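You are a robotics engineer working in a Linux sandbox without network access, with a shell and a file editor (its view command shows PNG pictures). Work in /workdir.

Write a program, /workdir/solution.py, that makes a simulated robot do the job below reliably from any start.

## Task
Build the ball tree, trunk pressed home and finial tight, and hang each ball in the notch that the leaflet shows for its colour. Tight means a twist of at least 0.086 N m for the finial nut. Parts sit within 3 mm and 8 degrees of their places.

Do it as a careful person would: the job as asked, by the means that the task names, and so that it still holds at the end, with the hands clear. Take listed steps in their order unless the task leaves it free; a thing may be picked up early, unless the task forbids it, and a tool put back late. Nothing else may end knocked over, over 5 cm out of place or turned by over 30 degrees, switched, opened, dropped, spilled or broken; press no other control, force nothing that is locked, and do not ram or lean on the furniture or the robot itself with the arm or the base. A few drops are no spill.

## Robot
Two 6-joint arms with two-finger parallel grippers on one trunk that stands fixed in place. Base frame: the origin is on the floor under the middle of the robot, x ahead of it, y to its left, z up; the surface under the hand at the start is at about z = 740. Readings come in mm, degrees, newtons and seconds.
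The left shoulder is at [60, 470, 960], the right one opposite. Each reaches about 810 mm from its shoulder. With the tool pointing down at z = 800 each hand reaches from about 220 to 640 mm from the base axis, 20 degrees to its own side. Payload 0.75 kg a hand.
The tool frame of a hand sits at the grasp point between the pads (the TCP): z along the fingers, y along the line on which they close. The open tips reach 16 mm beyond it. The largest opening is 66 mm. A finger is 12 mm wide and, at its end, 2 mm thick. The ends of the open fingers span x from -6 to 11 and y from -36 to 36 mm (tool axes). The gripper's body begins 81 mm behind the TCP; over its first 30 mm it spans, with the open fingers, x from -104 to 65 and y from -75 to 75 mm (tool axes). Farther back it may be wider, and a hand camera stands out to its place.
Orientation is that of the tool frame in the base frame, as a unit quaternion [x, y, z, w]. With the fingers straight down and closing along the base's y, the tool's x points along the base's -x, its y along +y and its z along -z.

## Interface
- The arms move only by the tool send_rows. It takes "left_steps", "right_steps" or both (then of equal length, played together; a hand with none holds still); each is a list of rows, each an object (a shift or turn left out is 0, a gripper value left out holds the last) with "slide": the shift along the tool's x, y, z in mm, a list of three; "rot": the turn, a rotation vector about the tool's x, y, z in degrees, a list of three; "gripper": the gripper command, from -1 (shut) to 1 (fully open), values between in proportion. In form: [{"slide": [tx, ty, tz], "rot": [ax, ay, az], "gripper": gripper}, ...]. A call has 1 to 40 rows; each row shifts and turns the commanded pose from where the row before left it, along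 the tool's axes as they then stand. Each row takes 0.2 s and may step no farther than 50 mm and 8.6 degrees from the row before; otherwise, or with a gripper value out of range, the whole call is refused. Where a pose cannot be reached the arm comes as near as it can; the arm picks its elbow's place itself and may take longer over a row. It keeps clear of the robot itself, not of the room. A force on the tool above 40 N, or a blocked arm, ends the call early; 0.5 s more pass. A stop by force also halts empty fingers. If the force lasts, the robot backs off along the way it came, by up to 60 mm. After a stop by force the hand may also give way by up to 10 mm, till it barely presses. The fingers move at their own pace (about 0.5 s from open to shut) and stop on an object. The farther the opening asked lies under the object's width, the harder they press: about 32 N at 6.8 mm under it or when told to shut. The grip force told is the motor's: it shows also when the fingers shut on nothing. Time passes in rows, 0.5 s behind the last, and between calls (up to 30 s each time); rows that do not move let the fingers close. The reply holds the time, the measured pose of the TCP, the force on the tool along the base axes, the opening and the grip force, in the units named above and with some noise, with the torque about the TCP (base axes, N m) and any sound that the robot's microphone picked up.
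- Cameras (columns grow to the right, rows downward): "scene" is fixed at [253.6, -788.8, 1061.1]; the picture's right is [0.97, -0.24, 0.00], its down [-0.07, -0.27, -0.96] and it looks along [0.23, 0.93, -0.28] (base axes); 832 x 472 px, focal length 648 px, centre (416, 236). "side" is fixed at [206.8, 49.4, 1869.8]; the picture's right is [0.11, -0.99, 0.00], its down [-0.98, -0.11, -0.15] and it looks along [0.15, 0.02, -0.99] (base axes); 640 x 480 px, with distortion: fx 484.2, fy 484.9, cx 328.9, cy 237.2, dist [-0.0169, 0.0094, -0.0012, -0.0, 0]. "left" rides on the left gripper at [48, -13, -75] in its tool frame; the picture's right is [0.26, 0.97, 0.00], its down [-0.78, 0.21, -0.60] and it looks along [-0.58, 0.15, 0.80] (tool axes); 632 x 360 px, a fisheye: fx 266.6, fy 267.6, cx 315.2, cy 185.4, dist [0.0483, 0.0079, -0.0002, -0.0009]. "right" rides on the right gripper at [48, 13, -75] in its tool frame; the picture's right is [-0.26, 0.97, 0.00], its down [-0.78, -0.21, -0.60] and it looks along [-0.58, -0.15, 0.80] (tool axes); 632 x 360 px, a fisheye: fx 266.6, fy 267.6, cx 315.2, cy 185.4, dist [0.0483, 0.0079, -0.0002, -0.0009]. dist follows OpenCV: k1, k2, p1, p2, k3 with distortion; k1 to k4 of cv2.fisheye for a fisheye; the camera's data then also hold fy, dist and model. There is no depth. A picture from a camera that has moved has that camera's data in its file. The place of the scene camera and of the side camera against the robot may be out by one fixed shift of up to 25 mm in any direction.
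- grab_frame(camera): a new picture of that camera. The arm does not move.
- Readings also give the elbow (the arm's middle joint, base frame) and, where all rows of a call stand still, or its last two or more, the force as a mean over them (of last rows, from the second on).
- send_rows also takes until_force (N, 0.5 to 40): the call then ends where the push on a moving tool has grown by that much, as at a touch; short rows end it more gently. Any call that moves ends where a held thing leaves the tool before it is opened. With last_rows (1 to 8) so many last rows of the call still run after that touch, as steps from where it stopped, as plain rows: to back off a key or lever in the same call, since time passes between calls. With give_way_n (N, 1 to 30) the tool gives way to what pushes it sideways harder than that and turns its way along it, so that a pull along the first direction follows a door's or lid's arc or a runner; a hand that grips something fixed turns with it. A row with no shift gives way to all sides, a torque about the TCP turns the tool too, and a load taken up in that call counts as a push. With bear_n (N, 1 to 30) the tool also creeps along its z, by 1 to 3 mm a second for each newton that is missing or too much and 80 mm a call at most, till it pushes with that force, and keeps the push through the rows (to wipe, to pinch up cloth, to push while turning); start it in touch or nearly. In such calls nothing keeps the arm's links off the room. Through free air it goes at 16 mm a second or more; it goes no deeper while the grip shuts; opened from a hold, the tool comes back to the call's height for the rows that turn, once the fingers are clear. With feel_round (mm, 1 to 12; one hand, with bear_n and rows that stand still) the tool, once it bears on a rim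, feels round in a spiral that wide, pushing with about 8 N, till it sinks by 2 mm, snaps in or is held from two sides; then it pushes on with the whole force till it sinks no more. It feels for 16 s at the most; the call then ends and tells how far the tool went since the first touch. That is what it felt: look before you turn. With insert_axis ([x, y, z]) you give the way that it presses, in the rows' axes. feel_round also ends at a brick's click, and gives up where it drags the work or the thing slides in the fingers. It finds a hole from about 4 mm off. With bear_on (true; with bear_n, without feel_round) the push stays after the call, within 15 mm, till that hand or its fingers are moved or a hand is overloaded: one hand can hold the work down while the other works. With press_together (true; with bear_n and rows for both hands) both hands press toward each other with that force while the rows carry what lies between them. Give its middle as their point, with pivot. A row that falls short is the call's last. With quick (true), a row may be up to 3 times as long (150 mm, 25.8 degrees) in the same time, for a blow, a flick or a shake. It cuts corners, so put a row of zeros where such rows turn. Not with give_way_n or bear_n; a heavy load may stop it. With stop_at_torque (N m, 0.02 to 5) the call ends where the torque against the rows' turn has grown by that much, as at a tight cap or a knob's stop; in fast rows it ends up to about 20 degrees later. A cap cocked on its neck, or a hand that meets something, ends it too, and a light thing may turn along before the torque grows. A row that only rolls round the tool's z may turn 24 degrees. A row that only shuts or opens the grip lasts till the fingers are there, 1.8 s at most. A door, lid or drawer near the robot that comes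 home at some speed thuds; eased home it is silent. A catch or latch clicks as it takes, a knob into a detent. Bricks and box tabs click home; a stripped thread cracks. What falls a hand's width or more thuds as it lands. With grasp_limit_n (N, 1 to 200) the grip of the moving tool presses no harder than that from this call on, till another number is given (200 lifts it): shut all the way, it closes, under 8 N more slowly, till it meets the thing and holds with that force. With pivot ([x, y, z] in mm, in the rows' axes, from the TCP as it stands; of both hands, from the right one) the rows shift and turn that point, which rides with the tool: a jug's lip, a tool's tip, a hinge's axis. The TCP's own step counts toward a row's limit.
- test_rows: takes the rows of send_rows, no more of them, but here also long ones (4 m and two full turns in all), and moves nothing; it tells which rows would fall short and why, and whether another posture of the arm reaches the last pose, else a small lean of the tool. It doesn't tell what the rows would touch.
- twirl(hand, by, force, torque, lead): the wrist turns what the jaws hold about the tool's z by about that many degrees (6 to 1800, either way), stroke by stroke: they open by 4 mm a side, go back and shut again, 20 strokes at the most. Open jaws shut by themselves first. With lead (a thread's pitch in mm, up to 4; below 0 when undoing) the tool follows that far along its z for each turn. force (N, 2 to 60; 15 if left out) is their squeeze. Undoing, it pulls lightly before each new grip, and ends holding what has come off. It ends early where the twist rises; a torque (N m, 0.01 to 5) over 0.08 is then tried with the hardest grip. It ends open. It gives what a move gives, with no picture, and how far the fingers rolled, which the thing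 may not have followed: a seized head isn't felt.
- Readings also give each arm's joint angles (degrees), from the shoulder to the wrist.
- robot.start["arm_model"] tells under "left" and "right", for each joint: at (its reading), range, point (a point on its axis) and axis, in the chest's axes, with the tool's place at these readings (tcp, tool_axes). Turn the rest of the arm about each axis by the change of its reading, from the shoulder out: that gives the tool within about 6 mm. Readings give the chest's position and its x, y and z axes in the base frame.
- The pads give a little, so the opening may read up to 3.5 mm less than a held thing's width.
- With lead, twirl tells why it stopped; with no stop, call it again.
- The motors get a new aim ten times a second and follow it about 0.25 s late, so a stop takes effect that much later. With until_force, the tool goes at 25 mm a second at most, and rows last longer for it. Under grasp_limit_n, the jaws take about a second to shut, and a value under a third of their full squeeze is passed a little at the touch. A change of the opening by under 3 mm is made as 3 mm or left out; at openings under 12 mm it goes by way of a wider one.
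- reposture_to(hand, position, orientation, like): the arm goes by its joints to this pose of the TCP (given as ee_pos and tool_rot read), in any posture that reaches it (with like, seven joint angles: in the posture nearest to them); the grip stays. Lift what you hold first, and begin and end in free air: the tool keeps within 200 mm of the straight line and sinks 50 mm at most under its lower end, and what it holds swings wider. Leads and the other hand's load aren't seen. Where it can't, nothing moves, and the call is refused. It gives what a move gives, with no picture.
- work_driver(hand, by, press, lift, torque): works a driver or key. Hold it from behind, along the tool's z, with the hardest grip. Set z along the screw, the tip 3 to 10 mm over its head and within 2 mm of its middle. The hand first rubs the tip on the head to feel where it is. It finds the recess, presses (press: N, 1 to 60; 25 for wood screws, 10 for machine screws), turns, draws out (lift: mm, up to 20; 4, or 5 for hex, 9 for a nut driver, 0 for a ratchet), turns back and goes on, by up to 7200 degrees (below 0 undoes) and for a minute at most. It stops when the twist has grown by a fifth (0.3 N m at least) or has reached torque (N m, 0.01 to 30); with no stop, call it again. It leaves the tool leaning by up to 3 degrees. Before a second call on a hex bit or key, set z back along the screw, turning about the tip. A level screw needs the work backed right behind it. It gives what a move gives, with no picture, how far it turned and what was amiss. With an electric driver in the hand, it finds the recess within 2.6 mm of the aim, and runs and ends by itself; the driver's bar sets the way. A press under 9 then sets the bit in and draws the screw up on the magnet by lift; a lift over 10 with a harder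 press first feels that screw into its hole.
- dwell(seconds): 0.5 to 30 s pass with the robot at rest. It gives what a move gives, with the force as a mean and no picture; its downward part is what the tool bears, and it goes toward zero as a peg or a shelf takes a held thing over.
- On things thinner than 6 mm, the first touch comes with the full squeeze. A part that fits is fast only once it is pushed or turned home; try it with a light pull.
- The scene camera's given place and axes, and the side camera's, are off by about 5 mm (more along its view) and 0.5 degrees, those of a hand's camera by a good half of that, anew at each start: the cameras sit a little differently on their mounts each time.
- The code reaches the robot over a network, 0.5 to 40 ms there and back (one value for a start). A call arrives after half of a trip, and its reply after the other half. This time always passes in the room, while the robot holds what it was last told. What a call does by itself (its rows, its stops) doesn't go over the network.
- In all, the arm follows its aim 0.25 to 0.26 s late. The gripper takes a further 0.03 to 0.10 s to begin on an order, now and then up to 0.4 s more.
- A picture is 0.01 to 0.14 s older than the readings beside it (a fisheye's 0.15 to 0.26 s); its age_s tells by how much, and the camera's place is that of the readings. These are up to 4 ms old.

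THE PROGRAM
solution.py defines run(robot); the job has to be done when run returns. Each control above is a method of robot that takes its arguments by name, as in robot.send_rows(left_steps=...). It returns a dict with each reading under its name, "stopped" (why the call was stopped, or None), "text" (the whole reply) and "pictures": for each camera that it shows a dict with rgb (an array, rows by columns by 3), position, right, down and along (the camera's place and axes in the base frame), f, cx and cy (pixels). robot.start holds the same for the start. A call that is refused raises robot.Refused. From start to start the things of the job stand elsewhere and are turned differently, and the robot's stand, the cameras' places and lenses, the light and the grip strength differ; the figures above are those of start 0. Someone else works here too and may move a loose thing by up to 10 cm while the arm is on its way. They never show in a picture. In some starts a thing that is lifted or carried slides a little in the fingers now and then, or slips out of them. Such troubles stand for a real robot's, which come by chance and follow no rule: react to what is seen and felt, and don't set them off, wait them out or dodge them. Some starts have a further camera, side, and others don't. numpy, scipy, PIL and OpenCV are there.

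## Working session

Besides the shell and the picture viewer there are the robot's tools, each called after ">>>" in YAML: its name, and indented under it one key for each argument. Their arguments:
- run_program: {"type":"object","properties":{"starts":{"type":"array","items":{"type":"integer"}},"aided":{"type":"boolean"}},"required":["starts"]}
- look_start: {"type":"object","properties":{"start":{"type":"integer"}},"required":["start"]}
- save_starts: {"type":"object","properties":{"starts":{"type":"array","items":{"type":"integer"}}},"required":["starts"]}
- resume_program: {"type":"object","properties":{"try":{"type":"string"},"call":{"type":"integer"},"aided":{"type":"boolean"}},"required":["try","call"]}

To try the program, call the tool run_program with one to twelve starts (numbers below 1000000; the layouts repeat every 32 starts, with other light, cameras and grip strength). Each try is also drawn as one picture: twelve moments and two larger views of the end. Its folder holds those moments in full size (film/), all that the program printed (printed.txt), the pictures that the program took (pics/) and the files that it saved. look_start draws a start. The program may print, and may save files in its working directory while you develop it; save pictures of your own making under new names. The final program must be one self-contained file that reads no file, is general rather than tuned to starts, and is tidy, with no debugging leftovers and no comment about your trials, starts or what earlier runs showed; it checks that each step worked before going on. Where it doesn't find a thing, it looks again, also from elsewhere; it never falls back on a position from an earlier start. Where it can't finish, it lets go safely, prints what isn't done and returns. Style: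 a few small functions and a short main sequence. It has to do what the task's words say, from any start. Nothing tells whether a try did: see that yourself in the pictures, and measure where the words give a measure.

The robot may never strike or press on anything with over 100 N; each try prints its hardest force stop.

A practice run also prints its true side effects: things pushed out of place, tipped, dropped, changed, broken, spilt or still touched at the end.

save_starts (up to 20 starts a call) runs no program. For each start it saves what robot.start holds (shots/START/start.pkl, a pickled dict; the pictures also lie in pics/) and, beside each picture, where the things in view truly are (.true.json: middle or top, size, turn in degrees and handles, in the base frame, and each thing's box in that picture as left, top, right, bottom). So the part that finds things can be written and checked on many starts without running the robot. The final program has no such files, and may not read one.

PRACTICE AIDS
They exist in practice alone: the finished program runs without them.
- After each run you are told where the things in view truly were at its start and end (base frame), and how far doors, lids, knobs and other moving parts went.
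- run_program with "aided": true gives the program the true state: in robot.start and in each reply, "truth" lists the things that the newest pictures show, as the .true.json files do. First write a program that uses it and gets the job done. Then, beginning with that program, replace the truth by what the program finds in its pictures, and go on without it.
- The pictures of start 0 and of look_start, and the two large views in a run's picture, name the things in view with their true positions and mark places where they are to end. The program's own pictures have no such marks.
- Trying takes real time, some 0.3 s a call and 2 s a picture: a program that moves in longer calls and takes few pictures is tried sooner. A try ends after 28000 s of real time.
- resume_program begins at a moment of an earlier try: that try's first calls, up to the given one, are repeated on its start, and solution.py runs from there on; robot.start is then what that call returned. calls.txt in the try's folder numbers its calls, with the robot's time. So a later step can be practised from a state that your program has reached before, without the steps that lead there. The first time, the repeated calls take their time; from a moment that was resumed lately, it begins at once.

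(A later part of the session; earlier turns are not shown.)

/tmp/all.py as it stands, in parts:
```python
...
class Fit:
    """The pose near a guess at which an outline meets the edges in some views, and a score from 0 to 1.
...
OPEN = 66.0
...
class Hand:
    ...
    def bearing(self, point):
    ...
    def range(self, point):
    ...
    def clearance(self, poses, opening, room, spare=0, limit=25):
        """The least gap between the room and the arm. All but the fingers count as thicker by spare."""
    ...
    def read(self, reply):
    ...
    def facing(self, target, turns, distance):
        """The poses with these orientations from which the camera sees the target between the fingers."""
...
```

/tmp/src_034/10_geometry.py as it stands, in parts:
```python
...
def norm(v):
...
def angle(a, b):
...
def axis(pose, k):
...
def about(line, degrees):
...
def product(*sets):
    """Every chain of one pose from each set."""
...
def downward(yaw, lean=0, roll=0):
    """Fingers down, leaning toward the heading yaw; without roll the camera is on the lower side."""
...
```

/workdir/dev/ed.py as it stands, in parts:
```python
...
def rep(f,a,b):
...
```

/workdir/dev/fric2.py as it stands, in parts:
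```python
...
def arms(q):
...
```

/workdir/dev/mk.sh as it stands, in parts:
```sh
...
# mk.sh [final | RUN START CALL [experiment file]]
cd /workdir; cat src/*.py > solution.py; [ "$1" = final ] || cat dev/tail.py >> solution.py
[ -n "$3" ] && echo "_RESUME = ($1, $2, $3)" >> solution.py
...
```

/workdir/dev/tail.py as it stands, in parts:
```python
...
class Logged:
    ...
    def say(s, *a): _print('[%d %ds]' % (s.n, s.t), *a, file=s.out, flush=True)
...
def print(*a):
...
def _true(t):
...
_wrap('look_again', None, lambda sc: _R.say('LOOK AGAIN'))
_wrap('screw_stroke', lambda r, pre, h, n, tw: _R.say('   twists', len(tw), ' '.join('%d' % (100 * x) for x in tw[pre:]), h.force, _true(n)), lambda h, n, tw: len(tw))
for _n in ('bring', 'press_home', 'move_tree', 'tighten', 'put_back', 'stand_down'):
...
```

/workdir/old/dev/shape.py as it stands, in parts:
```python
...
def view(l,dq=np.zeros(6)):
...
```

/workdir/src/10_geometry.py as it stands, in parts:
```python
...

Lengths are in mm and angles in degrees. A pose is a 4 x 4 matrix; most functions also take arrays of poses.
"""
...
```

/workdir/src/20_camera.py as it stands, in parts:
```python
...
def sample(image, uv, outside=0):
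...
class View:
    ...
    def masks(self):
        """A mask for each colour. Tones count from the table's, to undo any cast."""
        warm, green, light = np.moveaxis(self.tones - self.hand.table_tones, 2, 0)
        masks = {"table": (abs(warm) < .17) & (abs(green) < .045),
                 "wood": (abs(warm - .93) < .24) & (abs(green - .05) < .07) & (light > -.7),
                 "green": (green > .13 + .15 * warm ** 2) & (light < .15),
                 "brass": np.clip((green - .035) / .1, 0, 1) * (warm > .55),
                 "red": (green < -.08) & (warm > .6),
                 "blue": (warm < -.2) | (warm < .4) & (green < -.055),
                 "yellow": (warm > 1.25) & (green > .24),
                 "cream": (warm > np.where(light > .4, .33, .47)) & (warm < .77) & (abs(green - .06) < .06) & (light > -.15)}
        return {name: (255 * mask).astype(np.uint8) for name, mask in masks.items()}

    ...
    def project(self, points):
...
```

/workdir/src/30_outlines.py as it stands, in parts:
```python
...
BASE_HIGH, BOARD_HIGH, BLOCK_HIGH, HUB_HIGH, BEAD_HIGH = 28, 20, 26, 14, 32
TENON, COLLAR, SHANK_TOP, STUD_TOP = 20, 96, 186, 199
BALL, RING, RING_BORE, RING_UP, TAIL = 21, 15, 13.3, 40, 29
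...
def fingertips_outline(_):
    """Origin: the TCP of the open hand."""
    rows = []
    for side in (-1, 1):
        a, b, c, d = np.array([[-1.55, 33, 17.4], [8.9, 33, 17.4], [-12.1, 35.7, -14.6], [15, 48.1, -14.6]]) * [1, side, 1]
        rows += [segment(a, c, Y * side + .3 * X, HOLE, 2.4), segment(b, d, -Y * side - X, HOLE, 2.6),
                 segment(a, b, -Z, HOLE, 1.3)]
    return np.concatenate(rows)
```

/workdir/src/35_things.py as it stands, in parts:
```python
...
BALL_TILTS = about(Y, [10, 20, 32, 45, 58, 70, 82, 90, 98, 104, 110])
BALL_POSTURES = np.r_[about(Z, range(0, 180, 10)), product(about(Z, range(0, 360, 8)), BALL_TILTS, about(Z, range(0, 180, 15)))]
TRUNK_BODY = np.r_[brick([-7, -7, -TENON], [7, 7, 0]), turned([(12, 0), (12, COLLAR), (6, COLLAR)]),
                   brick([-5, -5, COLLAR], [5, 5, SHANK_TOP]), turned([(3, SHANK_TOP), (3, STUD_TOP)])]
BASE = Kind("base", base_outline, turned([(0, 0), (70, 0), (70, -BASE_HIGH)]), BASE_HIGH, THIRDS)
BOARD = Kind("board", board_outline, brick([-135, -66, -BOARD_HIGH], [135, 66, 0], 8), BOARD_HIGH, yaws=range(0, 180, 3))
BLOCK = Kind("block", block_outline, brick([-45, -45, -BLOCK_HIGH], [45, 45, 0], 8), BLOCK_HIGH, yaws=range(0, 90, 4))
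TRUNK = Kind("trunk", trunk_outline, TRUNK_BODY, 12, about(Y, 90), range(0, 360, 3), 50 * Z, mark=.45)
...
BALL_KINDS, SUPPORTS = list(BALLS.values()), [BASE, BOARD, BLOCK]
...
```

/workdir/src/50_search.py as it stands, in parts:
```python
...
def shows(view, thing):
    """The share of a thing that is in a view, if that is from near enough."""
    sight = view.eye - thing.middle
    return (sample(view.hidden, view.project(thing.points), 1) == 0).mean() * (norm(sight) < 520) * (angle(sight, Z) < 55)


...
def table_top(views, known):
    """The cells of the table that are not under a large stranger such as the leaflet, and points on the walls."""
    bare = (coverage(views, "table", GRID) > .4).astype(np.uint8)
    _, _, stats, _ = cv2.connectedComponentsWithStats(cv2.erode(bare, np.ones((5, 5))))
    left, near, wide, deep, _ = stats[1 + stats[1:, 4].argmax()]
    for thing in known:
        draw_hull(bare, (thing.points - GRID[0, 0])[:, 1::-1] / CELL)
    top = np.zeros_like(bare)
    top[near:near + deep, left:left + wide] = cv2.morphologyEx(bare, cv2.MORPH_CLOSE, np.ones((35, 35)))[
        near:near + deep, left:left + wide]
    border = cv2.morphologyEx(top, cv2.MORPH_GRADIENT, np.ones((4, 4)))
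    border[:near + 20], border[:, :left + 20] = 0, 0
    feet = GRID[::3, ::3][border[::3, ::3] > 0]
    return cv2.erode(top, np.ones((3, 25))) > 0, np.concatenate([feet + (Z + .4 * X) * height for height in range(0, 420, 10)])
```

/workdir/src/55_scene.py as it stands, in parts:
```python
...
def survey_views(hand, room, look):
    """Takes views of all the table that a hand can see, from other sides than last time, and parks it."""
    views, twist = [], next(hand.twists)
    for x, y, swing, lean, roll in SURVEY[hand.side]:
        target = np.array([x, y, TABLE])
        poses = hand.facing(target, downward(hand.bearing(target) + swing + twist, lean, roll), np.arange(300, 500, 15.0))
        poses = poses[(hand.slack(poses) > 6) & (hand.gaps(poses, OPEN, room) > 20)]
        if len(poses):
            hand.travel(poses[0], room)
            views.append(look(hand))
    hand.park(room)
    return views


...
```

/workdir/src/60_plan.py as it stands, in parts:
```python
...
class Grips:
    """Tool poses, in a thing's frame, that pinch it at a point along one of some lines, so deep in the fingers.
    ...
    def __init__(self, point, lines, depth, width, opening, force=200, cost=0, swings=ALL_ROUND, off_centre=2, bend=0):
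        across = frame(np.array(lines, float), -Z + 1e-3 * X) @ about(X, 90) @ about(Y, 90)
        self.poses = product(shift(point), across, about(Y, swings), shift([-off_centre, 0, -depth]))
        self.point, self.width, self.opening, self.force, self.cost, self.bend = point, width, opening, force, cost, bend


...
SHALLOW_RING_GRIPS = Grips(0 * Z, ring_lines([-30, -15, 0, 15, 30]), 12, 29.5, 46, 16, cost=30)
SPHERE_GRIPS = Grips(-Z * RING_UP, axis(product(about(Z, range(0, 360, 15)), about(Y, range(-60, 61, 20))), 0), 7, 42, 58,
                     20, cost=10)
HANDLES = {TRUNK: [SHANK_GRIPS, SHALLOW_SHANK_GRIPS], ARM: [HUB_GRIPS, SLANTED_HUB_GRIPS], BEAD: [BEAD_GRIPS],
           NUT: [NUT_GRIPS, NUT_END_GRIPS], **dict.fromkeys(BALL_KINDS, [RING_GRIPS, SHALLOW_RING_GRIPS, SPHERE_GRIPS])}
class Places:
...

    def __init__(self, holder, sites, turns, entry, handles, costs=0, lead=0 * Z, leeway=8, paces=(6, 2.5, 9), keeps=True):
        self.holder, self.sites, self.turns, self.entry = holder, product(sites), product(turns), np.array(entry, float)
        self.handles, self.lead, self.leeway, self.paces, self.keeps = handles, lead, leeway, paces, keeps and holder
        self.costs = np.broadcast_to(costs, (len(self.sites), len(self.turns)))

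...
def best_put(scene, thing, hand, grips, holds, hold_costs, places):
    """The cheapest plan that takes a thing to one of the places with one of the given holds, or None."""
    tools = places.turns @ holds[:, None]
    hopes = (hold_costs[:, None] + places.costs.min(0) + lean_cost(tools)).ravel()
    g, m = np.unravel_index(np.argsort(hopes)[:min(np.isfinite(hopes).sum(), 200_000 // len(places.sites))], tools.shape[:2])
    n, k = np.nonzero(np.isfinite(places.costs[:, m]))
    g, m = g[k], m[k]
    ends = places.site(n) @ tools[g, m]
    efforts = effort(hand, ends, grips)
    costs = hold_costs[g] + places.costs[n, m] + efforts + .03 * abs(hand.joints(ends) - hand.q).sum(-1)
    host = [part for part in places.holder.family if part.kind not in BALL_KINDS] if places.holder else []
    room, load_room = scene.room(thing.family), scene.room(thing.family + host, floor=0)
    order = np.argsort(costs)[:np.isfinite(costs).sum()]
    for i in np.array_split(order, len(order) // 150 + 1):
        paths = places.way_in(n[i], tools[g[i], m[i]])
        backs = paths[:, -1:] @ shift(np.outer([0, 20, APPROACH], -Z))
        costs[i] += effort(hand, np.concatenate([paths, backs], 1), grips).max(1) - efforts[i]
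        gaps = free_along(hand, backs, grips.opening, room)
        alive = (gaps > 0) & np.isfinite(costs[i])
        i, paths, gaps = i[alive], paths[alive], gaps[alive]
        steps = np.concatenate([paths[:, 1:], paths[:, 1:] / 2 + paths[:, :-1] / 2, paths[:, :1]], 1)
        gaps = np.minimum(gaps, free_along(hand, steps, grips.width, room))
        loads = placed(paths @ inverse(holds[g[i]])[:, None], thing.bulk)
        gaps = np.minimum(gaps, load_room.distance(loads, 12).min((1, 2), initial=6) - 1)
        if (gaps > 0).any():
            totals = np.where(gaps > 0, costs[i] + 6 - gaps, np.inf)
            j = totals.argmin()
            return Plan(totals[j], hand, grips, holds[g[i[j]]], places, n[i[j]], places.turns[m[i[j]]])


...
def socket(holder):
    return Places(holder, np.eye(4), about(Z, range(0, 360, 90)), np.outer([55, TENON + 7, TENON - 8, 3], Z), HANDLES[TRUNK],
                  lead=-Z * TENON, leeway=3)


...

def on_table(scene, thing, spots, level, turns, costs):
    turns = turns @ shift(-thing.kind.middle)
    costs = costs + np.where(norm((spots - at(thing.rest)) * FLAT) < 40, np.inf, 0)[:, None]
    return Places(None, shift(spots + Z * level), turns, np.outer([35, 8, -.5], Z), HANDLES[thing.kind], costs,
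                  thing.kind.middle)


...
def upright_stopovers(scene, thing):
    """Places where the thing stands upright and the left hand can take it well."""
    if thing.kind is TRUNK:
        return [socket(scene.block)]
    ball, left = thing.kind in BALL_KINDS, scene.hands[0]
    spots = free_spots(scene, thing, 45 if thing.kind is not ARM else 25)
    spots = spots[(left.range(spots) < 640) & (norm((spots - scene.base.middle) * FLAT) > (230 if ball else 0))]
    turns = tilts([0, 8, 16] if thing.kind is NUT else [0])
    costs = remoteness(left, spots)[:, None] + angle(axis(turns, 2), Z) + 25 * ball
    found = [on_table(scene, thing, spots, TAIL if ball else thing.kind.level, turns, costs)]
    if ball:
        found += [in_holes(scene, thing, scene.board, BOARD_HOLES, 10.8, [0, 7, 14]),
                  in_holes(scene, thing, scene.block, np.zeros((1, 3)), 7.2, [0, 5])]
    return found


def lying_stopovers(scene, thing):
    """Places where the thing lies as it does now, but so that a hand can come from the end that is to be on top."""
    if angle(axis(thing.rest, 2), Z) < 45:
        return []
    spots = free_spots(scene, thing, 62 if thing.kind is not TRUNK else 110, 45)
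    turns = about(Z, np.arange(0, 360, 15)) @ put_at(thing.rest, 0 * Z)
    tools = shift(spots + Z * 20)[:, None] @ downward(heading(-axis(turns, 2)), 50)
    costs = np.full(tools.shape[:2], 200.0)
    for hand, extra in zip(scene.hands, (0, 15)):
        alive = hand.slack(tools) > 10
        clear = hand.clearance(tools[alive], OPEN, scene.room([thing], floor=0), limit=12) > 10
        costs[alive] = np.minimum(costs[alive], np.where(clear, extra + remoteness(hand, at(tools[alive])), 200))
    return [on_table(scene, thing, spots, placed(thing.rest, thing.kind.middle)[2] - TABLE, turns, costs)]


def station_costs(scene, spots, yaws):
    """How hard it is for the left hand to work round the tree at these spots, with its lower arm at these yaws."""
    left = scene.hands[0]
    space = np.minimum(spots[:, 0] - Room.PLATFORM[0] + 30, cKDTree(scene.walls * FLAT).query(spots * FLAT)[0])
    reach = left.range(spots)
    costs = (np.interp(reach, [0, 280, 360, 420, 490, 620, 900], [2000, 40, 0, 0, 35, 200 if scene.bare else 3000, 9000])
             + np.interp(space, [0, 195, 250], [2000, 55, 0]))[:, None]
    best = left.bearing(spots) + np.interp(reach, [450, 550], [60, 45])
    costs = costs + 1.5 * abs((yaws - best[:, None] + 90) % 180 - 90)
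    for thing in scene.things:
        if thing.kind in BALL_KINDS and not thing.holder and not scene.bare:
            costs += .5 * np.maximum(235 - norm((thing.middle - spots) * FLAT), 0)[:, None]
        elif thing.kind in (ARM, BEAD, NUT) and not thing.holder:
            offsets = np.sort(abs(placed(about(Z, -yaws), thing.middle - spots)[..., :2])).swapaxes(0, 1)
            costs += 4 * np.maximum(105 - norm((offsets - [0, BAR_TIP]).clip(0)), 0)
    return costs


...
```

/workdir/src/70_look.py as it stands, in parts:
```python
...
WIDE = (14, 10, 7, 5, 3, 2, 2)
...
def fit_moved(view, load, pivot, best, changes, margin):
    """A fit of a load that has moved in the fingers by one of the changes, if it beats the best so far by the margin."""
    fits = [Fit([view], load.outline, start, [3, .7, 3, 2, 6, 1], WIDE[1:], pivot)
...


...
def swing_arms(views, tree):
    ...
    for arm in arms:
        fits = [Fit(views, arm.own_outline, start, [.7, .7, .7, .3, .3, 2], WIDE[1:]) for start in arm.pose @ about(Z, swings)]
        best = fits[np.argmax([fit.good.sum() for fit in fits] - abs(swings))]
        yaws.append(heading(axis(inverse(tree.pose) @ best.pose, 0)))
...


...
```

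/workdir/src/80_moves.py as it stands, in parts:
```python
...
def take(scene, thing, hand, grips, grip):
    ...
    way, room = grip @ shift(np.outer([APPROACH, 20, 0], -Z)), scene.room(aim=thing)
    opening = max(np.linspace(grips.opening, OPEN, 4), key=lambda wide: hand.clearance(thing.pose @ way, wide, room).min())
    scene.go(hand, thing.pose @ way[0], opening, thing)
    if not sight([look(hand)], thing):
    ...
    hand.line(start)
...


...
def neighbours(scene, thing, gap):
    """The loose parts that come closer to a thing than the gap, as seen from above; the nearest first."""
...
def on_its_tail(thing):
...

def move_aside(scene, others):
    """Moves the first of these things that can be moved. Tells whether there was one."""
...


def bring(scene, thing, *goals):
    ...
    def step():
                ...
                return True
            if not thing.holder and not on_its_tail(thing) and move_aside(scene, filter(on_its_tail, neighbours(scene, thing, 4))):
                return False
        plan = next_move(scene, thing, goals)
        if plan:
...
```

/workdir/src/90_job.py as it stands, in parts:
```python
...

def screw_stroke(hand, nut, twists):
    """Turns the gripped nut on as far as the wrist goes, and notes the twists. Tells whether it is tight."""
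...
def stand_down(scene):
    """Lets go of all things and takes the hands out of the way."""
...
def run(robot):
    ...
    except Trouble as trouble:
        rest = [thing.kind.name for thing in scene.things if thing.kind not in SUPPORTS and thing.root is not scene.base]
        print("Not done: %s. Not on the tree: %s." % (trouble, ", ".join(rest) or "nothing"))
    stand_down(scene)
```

```bash
cd /workdir; cp -r src old/src_037; python - <<'E'
import sys; sys.path.insert(0,'dev')
from ed import *
rep('20_camera.py','''        masks = {"table":''','''        least_warmth = np.where(light > .4, .33, .47)
        masks = {"table":''')
rep('20_camera.py','''(warm > np.where(light > .4, .33, .47)) & (warm''','''(warm > least_warmth) & (warm''')
rep('30_outlines.py','''    rows = []
    for side in (-1, 1):
        a, b, c, d = np.array([[-1.55, 33, 17.4], [8.9, 33, 17.4], [-12.1, 35.7, -14.6], [15, 48.1, -14.6]]) * [1, side, 1]
''','''    corners, rows = np.array([[-1.55, 33, 17.4], [8.9, 33, 17.4], [-12.1, 35.7, -14.6], [15, 48.1, -14.6]]), []
    for side in (-1, 1):
        a, b, c, d = corners * [1, side, 1]
''')
rep('35_things.py','''np.r_[about(Z, range(0, 180, 10)), product(about(Z, range(0, 360, 8)), BALL''','''np.r_[about(Z, range(0, 180, 10)),
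                      product(about(Z, range(0, 360, 8)), BALL''')
rep('35_things.py','''8), BOARD_HIGH, yaws=range(0, 180, 3))''','''8), BOARD_HIGH,
             yaws=range(0, 180, 3))''')
rep('50_search.py','''    return (sample(view.hidden, view.project(thing.points), 1) == 0).mean() * (norm(sight) < 520) * (angle(sight, Z) < 55)
''','''    near = (norm(sight) < 520) & (angle(sight, Z) < 55)
    return (sample(view.hidden, view.project(thing.points), 1) == 0).mean() * near
''')
rep('50_search.py','''    return cv2.erode(top, np.ones((3, 25))) > 0, np.concatenate([feet + (Z + .4 * X) * height for height in range(0, 420, 10)])
''','''    walls = np.concatenate([feet + (Z + .4 * X) * height for height in range(0, 420, 10)])
    return cv2.erode(top, np.ones((3, 25))) > 0, walls
''')
rep('55_scene.py','''        poses = hand.facing(target, downward(hand.bearing(target) + swing + twist, lean, roll), np.arange(300, 500, 15.0))
''','''        orientation = downward(hand.bearing(target) + swing + twist, lean, roll)
        poses = hand.facing(target, orientation, np.arange(300, 500, 15.0))
''')
rep('60_plan.py','''        self.point, self.width, self.opening, self.force, self.cost, self.bend = point, width, opening, force, cost, bend
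''','''        self.point, self.width, self.opening = point, width, opening
        self.force, self.cost, self.bend = force, cost, bend
''')
rep('60_plan.py','''SPHERE_GRIPS = Grips(-Z * RING_UP, axis(product(about(Z, range(0, 360, 15)), about(Y, range(-60, 61, 20))), 0), 7, 42, 58,
                     20, cost=10)''','''SPHERE_GRIPS = Grips(-Z * RING_UP, axis(product(about(Z, range(0, 360, 15)), about(Y, range(-60, 61, 20))), 0),
                     7, 42, 58, 20, cost=10)''')
rep('60_plan.py','''leeway=8, paces=(6, 2.5, 9), keeps=True):''','''leeway=8, paces=(6, 2.5, 9),
                 keeps=True):''')
rep('60_plan.py','''    g, m = np.unravel_index(np.argsort(hopes)[:min(np.isfinite(hopes).sum(), 200_000 // len(places.sites))], tools.shape[:2])
''','''    count = min(np.isfinite(hopes).sum(), 200_000 // len(places.sites))
    g, m = np.unravel_index(np.argsort(hopes)[:count], tools.shape[:2])
''')
rep('60_plan.py','''np.outer([55, TENON + 7, TENON - 8, 3], Z), HANDLES[TRUNK],
                  lead=''','''np.outer([55, TENON + 7, TENON - 8, 3], Z),
                  HANDLES[TRUNK], lead=''')
rep('60_plan.py','''    reach = left.range(spots)
    costs = (np.interp(reach, [0, 280, 360, 420, 490, 620, 900], [2000, 40, 0, 0, 35, 200 if scene.bare else 3000, 9000])
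''','''    reach, far = left.range(spots), 200 if scene.bare else 3000
    costs = (np.interp(reach, [0, 280, 360, 420, 490, 620, 900], [2000, 40, 0, 0, 35, far, 9000])
''')
rep('60_plan.py','def on_table(scene, thing,','def on_table(thing,')
rep('60_plan.py','[on_table(scene, thing, spots, TAIL','[on_table(thing, spots, TAIL')
rep('60_plan.py','[on_table(scene, thing, spots, placed','[on_table(thing, spots, placed')
rep('70_look.py','"""A fit of a load that has moved in the fingers by one of the changes, if it beats the best so far by the margin."""','"""The best fit so far, or that of the load moved by one of the changes if it is better by the margin."""')
rep('70_look.py','''        fits = [Fit(views, arm.own_outline, start, [.7, .7, .7, .3, .3, 2], WIDE[1:]) for start in arm.pose @ about(Z, swings)]
''','''        starts = arm.pose @ about(Z, swings)
        fits = [Fit(views, arm.own_outline, start, [.7, .7, .7, .3, .3, 2], WIDE[1:]) for start in starts]
''')
rep('80_moves.py','''    opening = max(np.linspace(grips.opening, OPEN, 4), key=lambda wide: hand.clearance(thing.pose @ way, wide, room).min())
''','''    openings = np.linspace(grips.opening, OPEN, 4)
    opening = max(openings, key=lambda wide: hand.clearance(thing.pose @ way, wide, room).min())
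''')
rep('80_moves.py','''            if not thing.holder and not on_its_tail(thing) and move_aside(scene, filter(on_its_tail, neighbours(scene, thing, 4))):
                return False
''','''            if move_aside(scene, easily_toppled(scene, thing)):
                return False
''')
rep('80_moves.py','''def move_aside(scene, others):''','''def easily_toppled(scene, thing):
    """The balls that stand so close to a thing that taking it up would knock them over."""
    return [] if thing.holder or on_its_tail(thing) else filter(on_its_tail, neighbours(scene, thing, 4))


def move_aside(scene, others):''')
rep('90_job.py','def screw_stroke(hand, nut, twists):','def screw_stroke(hand, twists):')
rep('90_job.py','screw_stroke(hand, nut, twists)','screw_stroke(hand, twists)')
rep('90_job.py','''        rest = [thing.kind.name for thing in scene.things if thing.kind not in SUPPORTS and thing.root is not scene.base]
        print("Not done: %s. Not on the tree: %s." % (trouble, ", ".join(rest) or "nothing"))
    stand_down(scene)
''','''        rest = [thing.kind.name for thing in scene.things if thing.kind not in SUPPORTS and not seated_on(thing, scene)]
        print("Not done: %s. Not on the tree: %s." % (trouble, ", ".join(rest) or "nothing"))
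    finally:
        stand_down(scene)
''')
rep('90_job.py','''        rest = [thing.kind.name for thing in scene.things if thing.kind not in SUPPORTS and not seated_on(thing, scene)]
''','''        rest = [part.kind.name for part in scene.things if part.kind not in SUPPORTS and part.root is not scene.base]
''')
rep('10_geometry.py','''Lengths are in mm and angles in degrees.''','''The hand cameras survey the table, which also calibrates the arms. Each part is then found closely, taken, seen in the
fingers, aimed by sight and put in its place, and is checked there. A step that fails is repeated in another way.

Lengths are in mm and angles in degrees.''')
s=open('dev/tail.py').read()
s=s.replace("lambda r, pre, h, n, tw: _R.say('   twists', len(tw), ' '.join('%d' % (100 * x) for x in tw[pre:]), h.force, _true(n)), lambda h, n, tw: len(tw))","lambda r, pre, h, tw: _R.say('   twists', len(tw), ' '.join('%d' % (100 * x) for x in tw[pre:]), h.force), lambda h, tw: len(tw))")
open('dev/tail.py','w').write(s)
E
awk 'length>120 {print FILENAME":"FNR": "$0}' src/*.py; grep -n "screw_stroke\|on_table" dev/*.py | cut -c1-150; dev/mk.sh; time python dev/dry3.py "[6]" | tail -5 | cut -c1-200
```

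```text
dev/tail.py:88:_wrap('screw_stroke', lambda r, pre, h, tw: _R.say('   twists', len(tw), ' '.join('%d' % (100 * x) for x in tw[pre:]), h.force), lambda
2239 solution.py
6 blL33>33H | baL15>15Tq77 baL0>0Tq90 fiL30>51T fiL0>15T fiL0>0T reR29>29T crR0>0H yeR0>0H 76s
real	1m16.844s
user	1m14.349s
sys	0m2.633s
```

>>> run_program:
  starts: [38,39,40,43,50,52,53,54]
  aided: true

```text
start 38: the program ran to its end; ended at 3092 s after 1831 calls; force stops 0; side effects: none; picture: runs/038_start38/film.png
truly, at the start (base frame, mm): tree base middle [535.0, 219.0, 754.0], turned 133.0 degrees; notched arm middle [438.0, 396.0, 747.0], turned -7.0 degrees; green bead middle [718.0, 395.0, 756.0], turned 175.0 degrees; red ball middle [296.0, 266.0, 782.0], turned 105.0 degrees; red ball middle [620.0, -123.0, 782.0], turned -167.0 degrees; cream ball middle [467.0, 69.0, 782.0], turned -133.0 degrees; cream ball middle [401.0, -215.0, 782.0], turned 93.0 degrees; notched arm middle [425.0, 455.0, 747.0], turned 0.0 degrees; green bead middle [425.0, 571.0, 756.0], turned -79.0 degrees; blue ball middle [366.0, 137.0, 782.0], turned 99.0 degrees; blue ball middle [616.0, 77.0, 782.0], turned -20.0 degrees; yellow ball middle [292.0, 94.0, 782.0], turned 133.0 degrees; yellow ball middle [485.0, -230.0, 782.0], turned 38.0 degrees; tree trunk middle [526.0, 543.0, 856.0], turned -105.0 degrees; finial nut middle [329.0, 573.0, 753.0], turned 6.0 degrees; ball board middle [420.0, -60.0, 750.0], turned -90.0 degrees
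truly, at the end (base frame, mm): tree base middle [479.0, 383.0, 754.0], turned 135.0 degrees; notched arm middle [479.0, 383.0, 871.0], turned 42.0 degrees; green bead middle [479.0, 383.0, 940.0], turned 132.0 degrees; red ball middle [531.0, 430.0, 833.0], turned 42.0 degrees; red ball middle [430.0, 336.0, 833.0], turned -136.0 degrees; cream ball middle [568.0, 466.0, 833.0], turned -138.0 degrees; cream ball middle [390.0, 300.0, 833.0], turned 41.0 degrees; notched arm middle [479.0, 384.0, 917.0], turned -48.0 degrees; green bead middle [479.0, 383.0, 894.0], turned -138.0 degrees; blue ball middle [434.0, 436.0, 879.0], turned -48.0 degrees; blue ball middle [524.0, 332.0, 879.0], turned 129.0 degrees; yellow ball middle [398.0, 473.0, 879.0], turned 131.0 degrees; yellow ball middle [560.0, 294.0, 879.0], turned 132.0 degrees; tree trunk middle [479.0, 383.0, 858.0], turned -136.0 degrees; finial nut middle [479.0, 383.0, 973.0], turned -145.0 degrees; trunk block middle [526.0, 543.0, 753.0], turned -105.0 degrees
Trouble: the cream ball is not where it was.
Trouble: the left hand was stopped.
Trouble: the left hand was stopped.
Trouble: the fingers do not get round the yellow ball.
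The tree is built and all balls hang.

start 39: the program ran to its end; ended at 3460 s after 2136 calls; force stops 0; side effects: none; picture: runs/038_start39/film.png
truly, at the start (base frame, mm): tree base middle [401.0, 39.0, 754.0], turned -89.0 degrees; notched arm middle [594.0, 245.0, 747.0], turned 73.0 degrees; green bead middle [445.0, 271.0, 756.0], turned -6.0 degrees; red ball middle [274.0, 90.0, 782.0], turned -125.0 degrees; red ball middle [569.0, -101.0, 782.0], turned 61.0 degrees; cream ball middle [468.0, 175.0, 782.0], turned -24.0 degrees; cream ball middle [298.0, -326.0, 782.0], turned -148.0 degrees; notched arm middle [342.0, 351.0, 747.0], turned -1.0 degrees; green bead middle [319.0, 279.0, 756.0], turned 122.0 degrees; blue ball middle [329.0, 163.0, 782.0], turned -93.0 degrees; blue ball middle [547.0, 35.0, 782.0], turned -65.0 degrees; yellow ball middle [283.0, 19.0, 782.0], turned 71.0 degrees; yellow ball middle [482.0, -324.0, 782.0], turned 177.0 degrees; tree trunk middle [408.0, 511.0, 856.0], turned -88.0 degrees; finial nut middle [275.0, 520.0, 753.0], turned -128.0 degrees; ball board middle [370.0, -160.0, 750.0], turned -90.0 degrees
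truly, at the end (base frame, mm): tree base middle [403.0, 382.0, 754.0], turned -135.0 degrees; notched arm middle [402.0, 381.0, 871.0], turned -135.0 degrees; green bead middle [403.0, 381.0, 894.0], turned 45.0 degrees; red ball middle [354.0, 333.0, 833.0], turned 45.0 degrees; red ball middle [451.0, 431.0, 833.0], turned -135.0 degrees; cream ball middle [317.0, 294.0, 833.0], turned -136.0 degrees; cream ball middle [488.0, 467.0, 833.0], turned 45.0 degrees; notched arm middle [403.0, 381.0, 917.0], turned 135.0 degrees; green bead middle [402.0, 381.0, 940.0], turned 134.0 degrees; blue ball middle [353.0, 432.0, 879.0], turned -45.0 degrees; blue ball middle [452.0, 332.0, 879.0], turned 134.0 degrees; yellow ball middle [317.0, 468.0, 879.0], turned 134.0 degrees; yellow ball middle [487.0, 295.0, 879.0], turned 135.0 degrees; tree trunk middle [403.0, 382.0, 858.0], turned 135.0 degrees; finial nut middle [403.0, 382.0, 973.0], turned -147.0 degrees; trunk block middle [405.0, 511.0, 753.0], turned -88.0 degrees
The tree is built and all balls hang.

start 40: the program ran to its end; ended at 2338 s after 1459 calls; force stops 0; side effects: none; picture: runs/038_start40/film.png
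truly, at the start (base frame, mm): tree base middle [330.0, 265.0, 754.0], turned -176.0 degrees; notched arm middle [455.0, 391.0, 747.0], turned -173.0 degrees; green bead middle [294.0, 513.0, 756.0], turned -115.0 degrees; red ball middle [339.0, 140.0, 782.0], turned 163.0 degrees; red ball middle [482.0, 151.0, 782.0], turned -120.0 degrees; cream ball middle [505.0, 58.0, 782.0], turned 60.0 degrees; cream ball middle [366.0, 70.0, 782.0], turned 13.0 degrees; notched arm middle [375.0, 455.0, 747.0], turned 0.0 degrees; green bead middle [516.0, 645.0, 756.0], turned -138.0 degrees; blue ball middle [567.0, -46.0, 782.0], turned 70.0 degrees; blue ball middle [281.0, 57.0, 782.0], turned -14.0 degrees; yellow ball middle [574.0, 131.0, 782.0], turned -93.0 degrees; yellow ball middle [370.0, -176.0, 782.0], turned 88.0 degrees; tree trunk middle [495.0, 545.0, 856.0], turned -86.0 degrees; finial nut middle [450.0, 672.0, 753.0], turned -47.0 degrees; ball board middle [370.0, -60.0, 750.0], turned -90.0 degrees
truly, at the end (base frame, mm): tree base middle [434.0, 398.0, 754.0], turned -129.0 degrees; notched arm middle [434.0, 398.0, 871.0], turned -131.0 degrees; green bead middle [434.0, 398.0, 894.0], turned -132.0 degrees; red ball middle [481.0, 450.0, 833.0], turned -132.0 degrees; red ball middle [391.0, 345.0, 833.0], turned -131.0 degrees; cream ball middle [355.0, 307.0, 833.0], turned -132.0 degrees; cream ball middle [514.0, 489.0, 833.0], turned 49.0 degrees; notched arm middle [434.0, 398.0, 917.0], turned -41.0 degrees; green bead middle [434.0, 398.0, 940.0], turned -132.0 degrees; blue ball middle [486.0, 353.0, 879.0], turned -42.0 degrees; blue ball middle [382.0, 446.0, 879.0], turned -42.0 degrees; yellow ball middle [525.0, 319.0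, 879.0], turned -41.0 degrees; yellow ball middle [342.0, 480.0, 879.0], turned 140.0 degrees; tree trunk middle [434.0, 398.0, 858.0], turned -41.0 degrees; finial nut middle [434.0, 398.0, 973.0], turned -114.0 degrees; trunk block middle [494.0, 544.0, 753.0], turned -86.0 degrees
Trouble: the arm is not where it was.
Trouble: the fingers missed the blue ball.
The tree is built and all balls hang.

start 43: the program ran to its end; ended at 2159 s after 1369 calls; force stops 0; side effects: none; picture: runs/038_start43/film.png
truly, at the start (base frame, mm): tree base middle [316.0, 349.0, 754.0], turned 16.0 degrees; notched arm middle [459.0, 500.0, 747.0], turned -1.0 degrees; green bead middle [368.0, 748.0, 756.0], turned 116.0 degrees; red ball middle [406.0, -80.0, 782.0], turned 10.0 degrees; red ball middle [503.0, 250.0, 782.0], turned -100.0 degrees; cream ball middle [564.0, 88.0, 782.0], turned -95.0 degrees; cream ball middle [514.0, -127.0, 782.0], turned 84.0 degrees; notched arm middle [395.0, 557.0, 747.0], turned 1.0 degrees; green bead middle [265.0, 617.0, 756.0], turned -130.0 degrees; blue ball middle [265.0, 194.0, 782.0], turned -37.0 degrees; blue ball middle [542.0, 172.0, 782.0], turned 110.0 degrees; yellow ball middle [336.0, 164.0, 782.0], turned -104.0 degrees; yellow ball middle [555.0, -60.0, 782.0], turned 119.0 degrees; tree trunk middle [501.0, 668.0, 856.0], turned -82.0 degrees; finial nut middle [399.0, 654.0, 753.0], turned 62.0 degrees; ball board middle [370.0, 40.0, 750.0], turned -90.0 degrees
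truly, at the end (base frame, mm): tree base middle [416.0, 474.0, 754.0], turned 61.0 degrees; notched arm middle [416.0, 474.0, 871.0], turned 60.0 degrees; green bead middle [416.0, 474.0, 940.0], turned 59.0 degrees; red ball middle [453.0, 533.0, 833.0], turned -121.0 degrees; red ball middle [380.0, 415.0, 833.0], turned -119.0 degrees; cream ball middle [479.0, 578.0, 833.0], turned -121.0 degrees; cream ball middle [356.0, 368.0, 833.0], turned 59.0 degrees; notched arm middle [416.0, 473.0, 917.0], turned -31.0 degrees; green bead middle [416.0, 474.0, 894.0], turned -121.0 degrees; blue ball middle [356.0, 510.0, 879.0], turned -31.0 degrees; blue ball middle [475.0, 438.0, 879.0], turned -29.0 degrees; yellow ball middle [520.0, 411.0, 879.0], turned -32.0 degrees; yellow ball middle [312.0, 538.0, 879.0], turned 147.0 degrees; tree trunk middle [416.0, 474.0, 858.0], turned -120.0 degrees; finial nut middle [416.0, 474.0, 973.0], turned -84.0 degrees; slotted post middle [420.0, -705.0, 782.0], turned -90.0 degrees
The tree is built and all balls hang.

start 50: the program ran to its end; ended at 2490 s after 1596 calls; force stops 0; side effects: none; picture: runs/038_start50/film.png
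truly, at the start (base frame, mm): tree base middle [538.0, 295.0, 754.0], turned 139.0 degrees; notched arm middle [405.0, 450.0, 747.0], turned -5.0 degrees; green bead middle [315.0, 764.0, 756.0], turned 73.0 degrees; red ball middle [441.0, -116.0, 782.0], turned 179.0 degrees; red ball middle [633.0, -135.0, 782.0], turned 36.0 degrees; cream ball middle [457.0, -50.0, 790.0], turned -72.0 degrees; cream ball middle [303.0, -144.0, 782.0], turned 135.0 degrees; notched arm middle [482.0, 508.0, 747.0], turned 0.0 degrees; green bead middle [311.0, 338.0, 756.0], turned 140.0 degrees; blue ball middle [299.0, 189.0, 782.0], turned -108.0 degrees; blue ball middle [464.0, 132.0, 782.0], turned -22.0 degrees; yellow ball middle [650.0, 125.0, 782.0], turned -109.0 degrees; yellow ball middle [385.0, 259.0, 782.0], turned -43.0 degrees; tree trunk middle [463.0, 637.0, 856.0], turned -92.0 degrees; finial nut middle [311.0, 577.0, 753.0], turned -18.0 degrees; ball board middle [420.0, -10.0, 750.0], turned -90.0 degrees
truly, at the end (base frame, mm): tree base middle [479.0, 476.0, 754.0], turned -117.0 degrees; notched arm middle [479.0, 476.0, 871.0], turned 60.0 degrees; green bead middle [480.0, 476.0, 940.0], turned 59.0 degrees; red ball middle [446.0, 416.0, 833.0], turned -117.0 degrees; red ball middle [513.0, 538.0, 833.0], turned 60.0 degrees; cream ball middle [539.0, 582.0, 833.0], turned -119.0 degrees; cream ball middle [419.0, 370.0, 833.0], turned -122.0 degrees; notched arm middle [479.0, 476.0, 917.0], turned -31.0 degrees; green bead middle [479.0, 476.0, 894.0], turned -120.0 degrees; blue ball middle [419.0, 513.0, 879.0], turned -31.0 degrees; blue ball middle [539.0, 442.0, 879.0], turned -33.0 degrees; yellow ball middle [583.0, 413.0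, 879.0], turned 150.0 degrees; yellow ball middle [374.0, 539.0, 879.0], turned -30.0 degrees; tree trunk middle [479.0, 476.0, 858.0], turned -30.0 degrees; finial nut middle [479.0, 476.0, 973.0], turned -103.0 degrees; trunk block middle [464.0, 637.0, 753.0], turned -92.0 degrees
The tree is built and all balls hang.

start 52: the program ran to its end; ended at 2283 s after 1473 calls; force stops 0; side effects: none; picture: runs/038_start52/film.png
truly, at the start (base frame, mm): tree base middle [420.0, 293.0, 754.0], turned 99.0 degrees; notched arm middle [738.0, 401.0, 747.0], turned -3.0 degrees; green bead middle [465.0, 577.0, 756.0], turned -132.0 degrees; red ball middle [363.0, 98.0, 782.0], turned -135.0 degrees; red ball middle [378.0, -162.0, 782.0], turned -17.0 degrees; cream ball middle [439.0, 92.0, 782.0], turned -11.0 degrees; cream ball middle [595.0, 232.0, 782.0], turned 140.0 degrees; notched arm middle [453.0, 463.0, 747.0], turned -1.0 degrees; green bead middle [527.0, 746.0, 756.0], turned 125.0 degrees; blue ball middle [452.0, -132.0, 782.0], turned 174.0 degrees; blue ball middle [542.0, -142.0, 782.0], turned -37.0 degrees; yellow ball middle [580.0, 135.0, 782.0], turned -122.0 degrees; yellow ball middle [349.0, 165.0, 782.0], turned 86.0 degrees; tree trunk middle [582.0, 611.0, 856.0], turned -112.0 degrees; finial nut middle [393.0, 548.0, 753.0], turned 26.0 degrees; ball board middle [470.0, -10.0, 750.0], turned -90.0 degrees
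truly, at the end (base frame, mm): tree base middle [413.0, 416.0, 754.0], turned 142.0 degrees; notched arm middle [413.0, 416.0, 917.0], turned -40.0 degrees; green bead middle [413.0, 416.0, 894.0], turned 141.0 degrees; red ball middle [457.0, 469.0, 833.0], turned -129.0 degrees; red ball middle [369.0, 363.0, 833.0], turned 50.0 degrees; cream ball middle [336.0, 322.0, 833.0], turned 50.0 degrees; cream ball middle [492.0, 508.0, 833.0], turned -130.0 degrees; notched arm middle [413.0, 416.0, 871.0], turned 50.0 degrees; green bead middle [413.0, 415.0, 940.0], turned 50.0 degrees; blue ball middle [465.0, 371.0, 879.0], turned -40.0 degrees; blue ball middle [360.0, 462.0, 879.0], turned -39.0 degrees; yellow ball middle [320.0, 495.0, 879.0], turned -40.0 degrees; yellow ball middle [507.0, 340.0, 879.0], turned 142.0 degrees; tree trunk middle [413.0, 416.0, 858.0], turned -129.0 degrees; finial nut middle [413.0, 416.0, 973.0], turned -115.0 degrees; slotted post middle [520.0, -755.0, 782.0], turned -90.0 degrees
The tree is built and all balls hang.

start 53: the program ran to its end; ended at 2603 s after 1672 calls; force stops 0; side effects: none; picture: runs/038_start53/film.png
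truly, at the start (base frame, mm): tree base middle [494.0, 63.0, 754.0], turned 160.0 degrees; notched arm middle [362.0, 202.0, 747.0], turned 2.0 degrees; green bead middle [261.0, 129.0, 756.0], turned -118.0 degrees; red ball middle [260.0, -389.0, 782.0], turned -43.0 degrees; red ball middle [240.0, 10.0, 782.0], turned -62.0 degrees; cream ball middle [413.0, -121.0, 782.0], turned -89.0 degrees; cream ball middle [358.0, 11.0, 782.0], turned -57.0 degrees; notched arm middle [379.0, 252.0, 747.0], turned 0.0 degrees; green bead middle [324.0, 329.0, 756.0], turned -131.0 degrees; blue ball middle [340.0, -113.0, 782.0], turned -7.0 degrees; blue ball middle [569.0, -245.0, 782.0], turned -2.0 degrees; yellow ball middle [461.0, -399.0, 782.0], turned 15.0 degrees; yellow ball middle [550.0, -147.0, 782.0], turned 64.0 degrees; tree trunk middle [487.0, 408.0, 856.0], turned -73.0 degrees; finial nut middle [268.0, 417.0, 753.0], turned 121.0 degrees; ball board middle [370.0, -260.0, 750.0], turned -90.0 degrees
truly, at the end (base frame, mm): tree base middle [413.0, 265.0, 754.0], turned 121.0 degrees; notched arm middle [413.0, 266.0, 871.0], turned 31.0 degrees; green bead middle [413.0, 266.0, 894.0], turned -60.0 degrees; red ball middle [352.0, 231.0, 833.0], turned -150.0 degrees; red ball middle [475.0, 300.0, 833.0], turned 29.0 degrees; cream ball middle [310.0, 202.0, 833.0], turned 31.0 degrees; cream ball middle [517.0, 327.0, 833.0], turned 30.0 degrees; notched arm middle [413.0, 266.0, 917.0], turned -61.0 degrees; green bead middle [413.0, 265.0, 940.0], turned -151.0 degrees; blue ball middle [447.0, 205.0, 879.0], turned 121.0 degrees; blue ball middle [380.0, 328.0, 879.0], turned 119.0 degrees; yellow ball middle [355.0, 372.0, 879.0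], turned 118.0 degrees; yellow ball middle [474.0, 160.0, 879.0], turned 119.0 degrees; tree trunk middle [413.0, 265.0, 858.0], turned -61.0 degrees; finial nut middle [413.0, 265.0, 973.0], turned 74.0 degrees; trunk block middle [487.0, 408.0, 753.0], turned -73.0 degrees
Trouble: the left hand fell short.
The tree is built and all balls hang.

start 54: the program ran to its end; ended at 1013 s after 606 calls; force stops 0; side effects: none; picture: runs/038_start54/film.png
truly, at the start (base frame, mm): tree base middle [404.0, 278.0, 754.0], turned 7.0 degrees; notched arm middle [468.0, 441.0, 747.0], turned 7.0 degrees; green bead middle [239.0, 581.0, 756.0], turned -35.0 degrees; red ball middle [270.0, -44.0, 790.0], turned 136.0 degrees; red ball middle [408.0, -148.0, 782.0], turned 24.0 degrees; cream ball middle [549.0, 80.0, 782.0], turned 80.0 degrees; cream ball middle [323.0, -177.0, 782.0], turned -167.0 degrees; notched arm middle [374.0, 512.0, 747.0], turned 0.0 degrees; green bead middle [518.0, 641.0, 756.0], turned 37.0 degrees; blue ball middle [566.0, 151.0, 782.0], turned -107.0 degrees; blue ball middle [281.0, 102.0, 782.0], turned 115.0 degrees; yellow ball middle [498.0, -148.0, 782.0], turned -122.0 degrees; yellow ball middle [387.0, 131.0, 782.0], turned 30.0 degrees; tree trunk middle [423.0, 588.0, 856.0], turned -90.0 degrees; finial nut middle [244.0, 376.0, 753.0], turned -32.0 degrees; ball board middle [370.0, -10.0, 750.0], turned -90.0 degrees
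truly, at the end (base frame, mm): tree base middle [420.0, 367.0, 754.0], turned -47.0 degrees; notched arm middle [420.0, 366.0, 871.0], turned 45.0 degrees; green bead middle [420.0, 366.0, 894.0], turned -45.0 degrees; red ball middle [270.0, -44.0, 790.0], turned 136.0 degrees; red ball middle [408.0, -148.0, 782.0], turned 24.0 degrees; cream ball middle [549.0, 80.0, 782.0], turned 80.0 degrees; cream ball middle [323.0, -177.0, 782.0], turned -167.0 degrees; notched arm middle [420.0, 367.0, 917.0], turned -45.0 degrees; green bead middle [421.0, 366.0, 940.0], turned 46.0 degrees; blue ball middle [566.0, 151.0, 782.0], turned -107.0 degrees; blue ball middle [281.0, 102.0, 782.0], turned 115.0 degrees; yellow ball middle [498.0, -148.0, 782.0], turned -122.0 degrees; yellow ball middle [387.0, 131.0, 782.0], turned 30.0 degrees; tree trunk middle [420.0, 367.0, 858.0], turned 135.0 degrees; finial nut middle [244.0, 376.0, 753.0], turned -32.0 degrees; trunk block middle [423.0, 588.0, 753.0], turned -90.0 degrees
Trouble: the hands cannot get at the finial.
Trouble: the hands cannot get at the finial.
Trouble: the hands cannot get at the finial.
Trouble: the hands cannot get at the finial.
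Trouble: the hands cannot get at the finial.
Trouble: the hands cannot get at the finial.
Not done: the hands cannot get at the finial. Not on the tree: red ball, blue ball, cream ball, yellow ball, red ball, blue ball, cream ball, yellow ball, finial.
```

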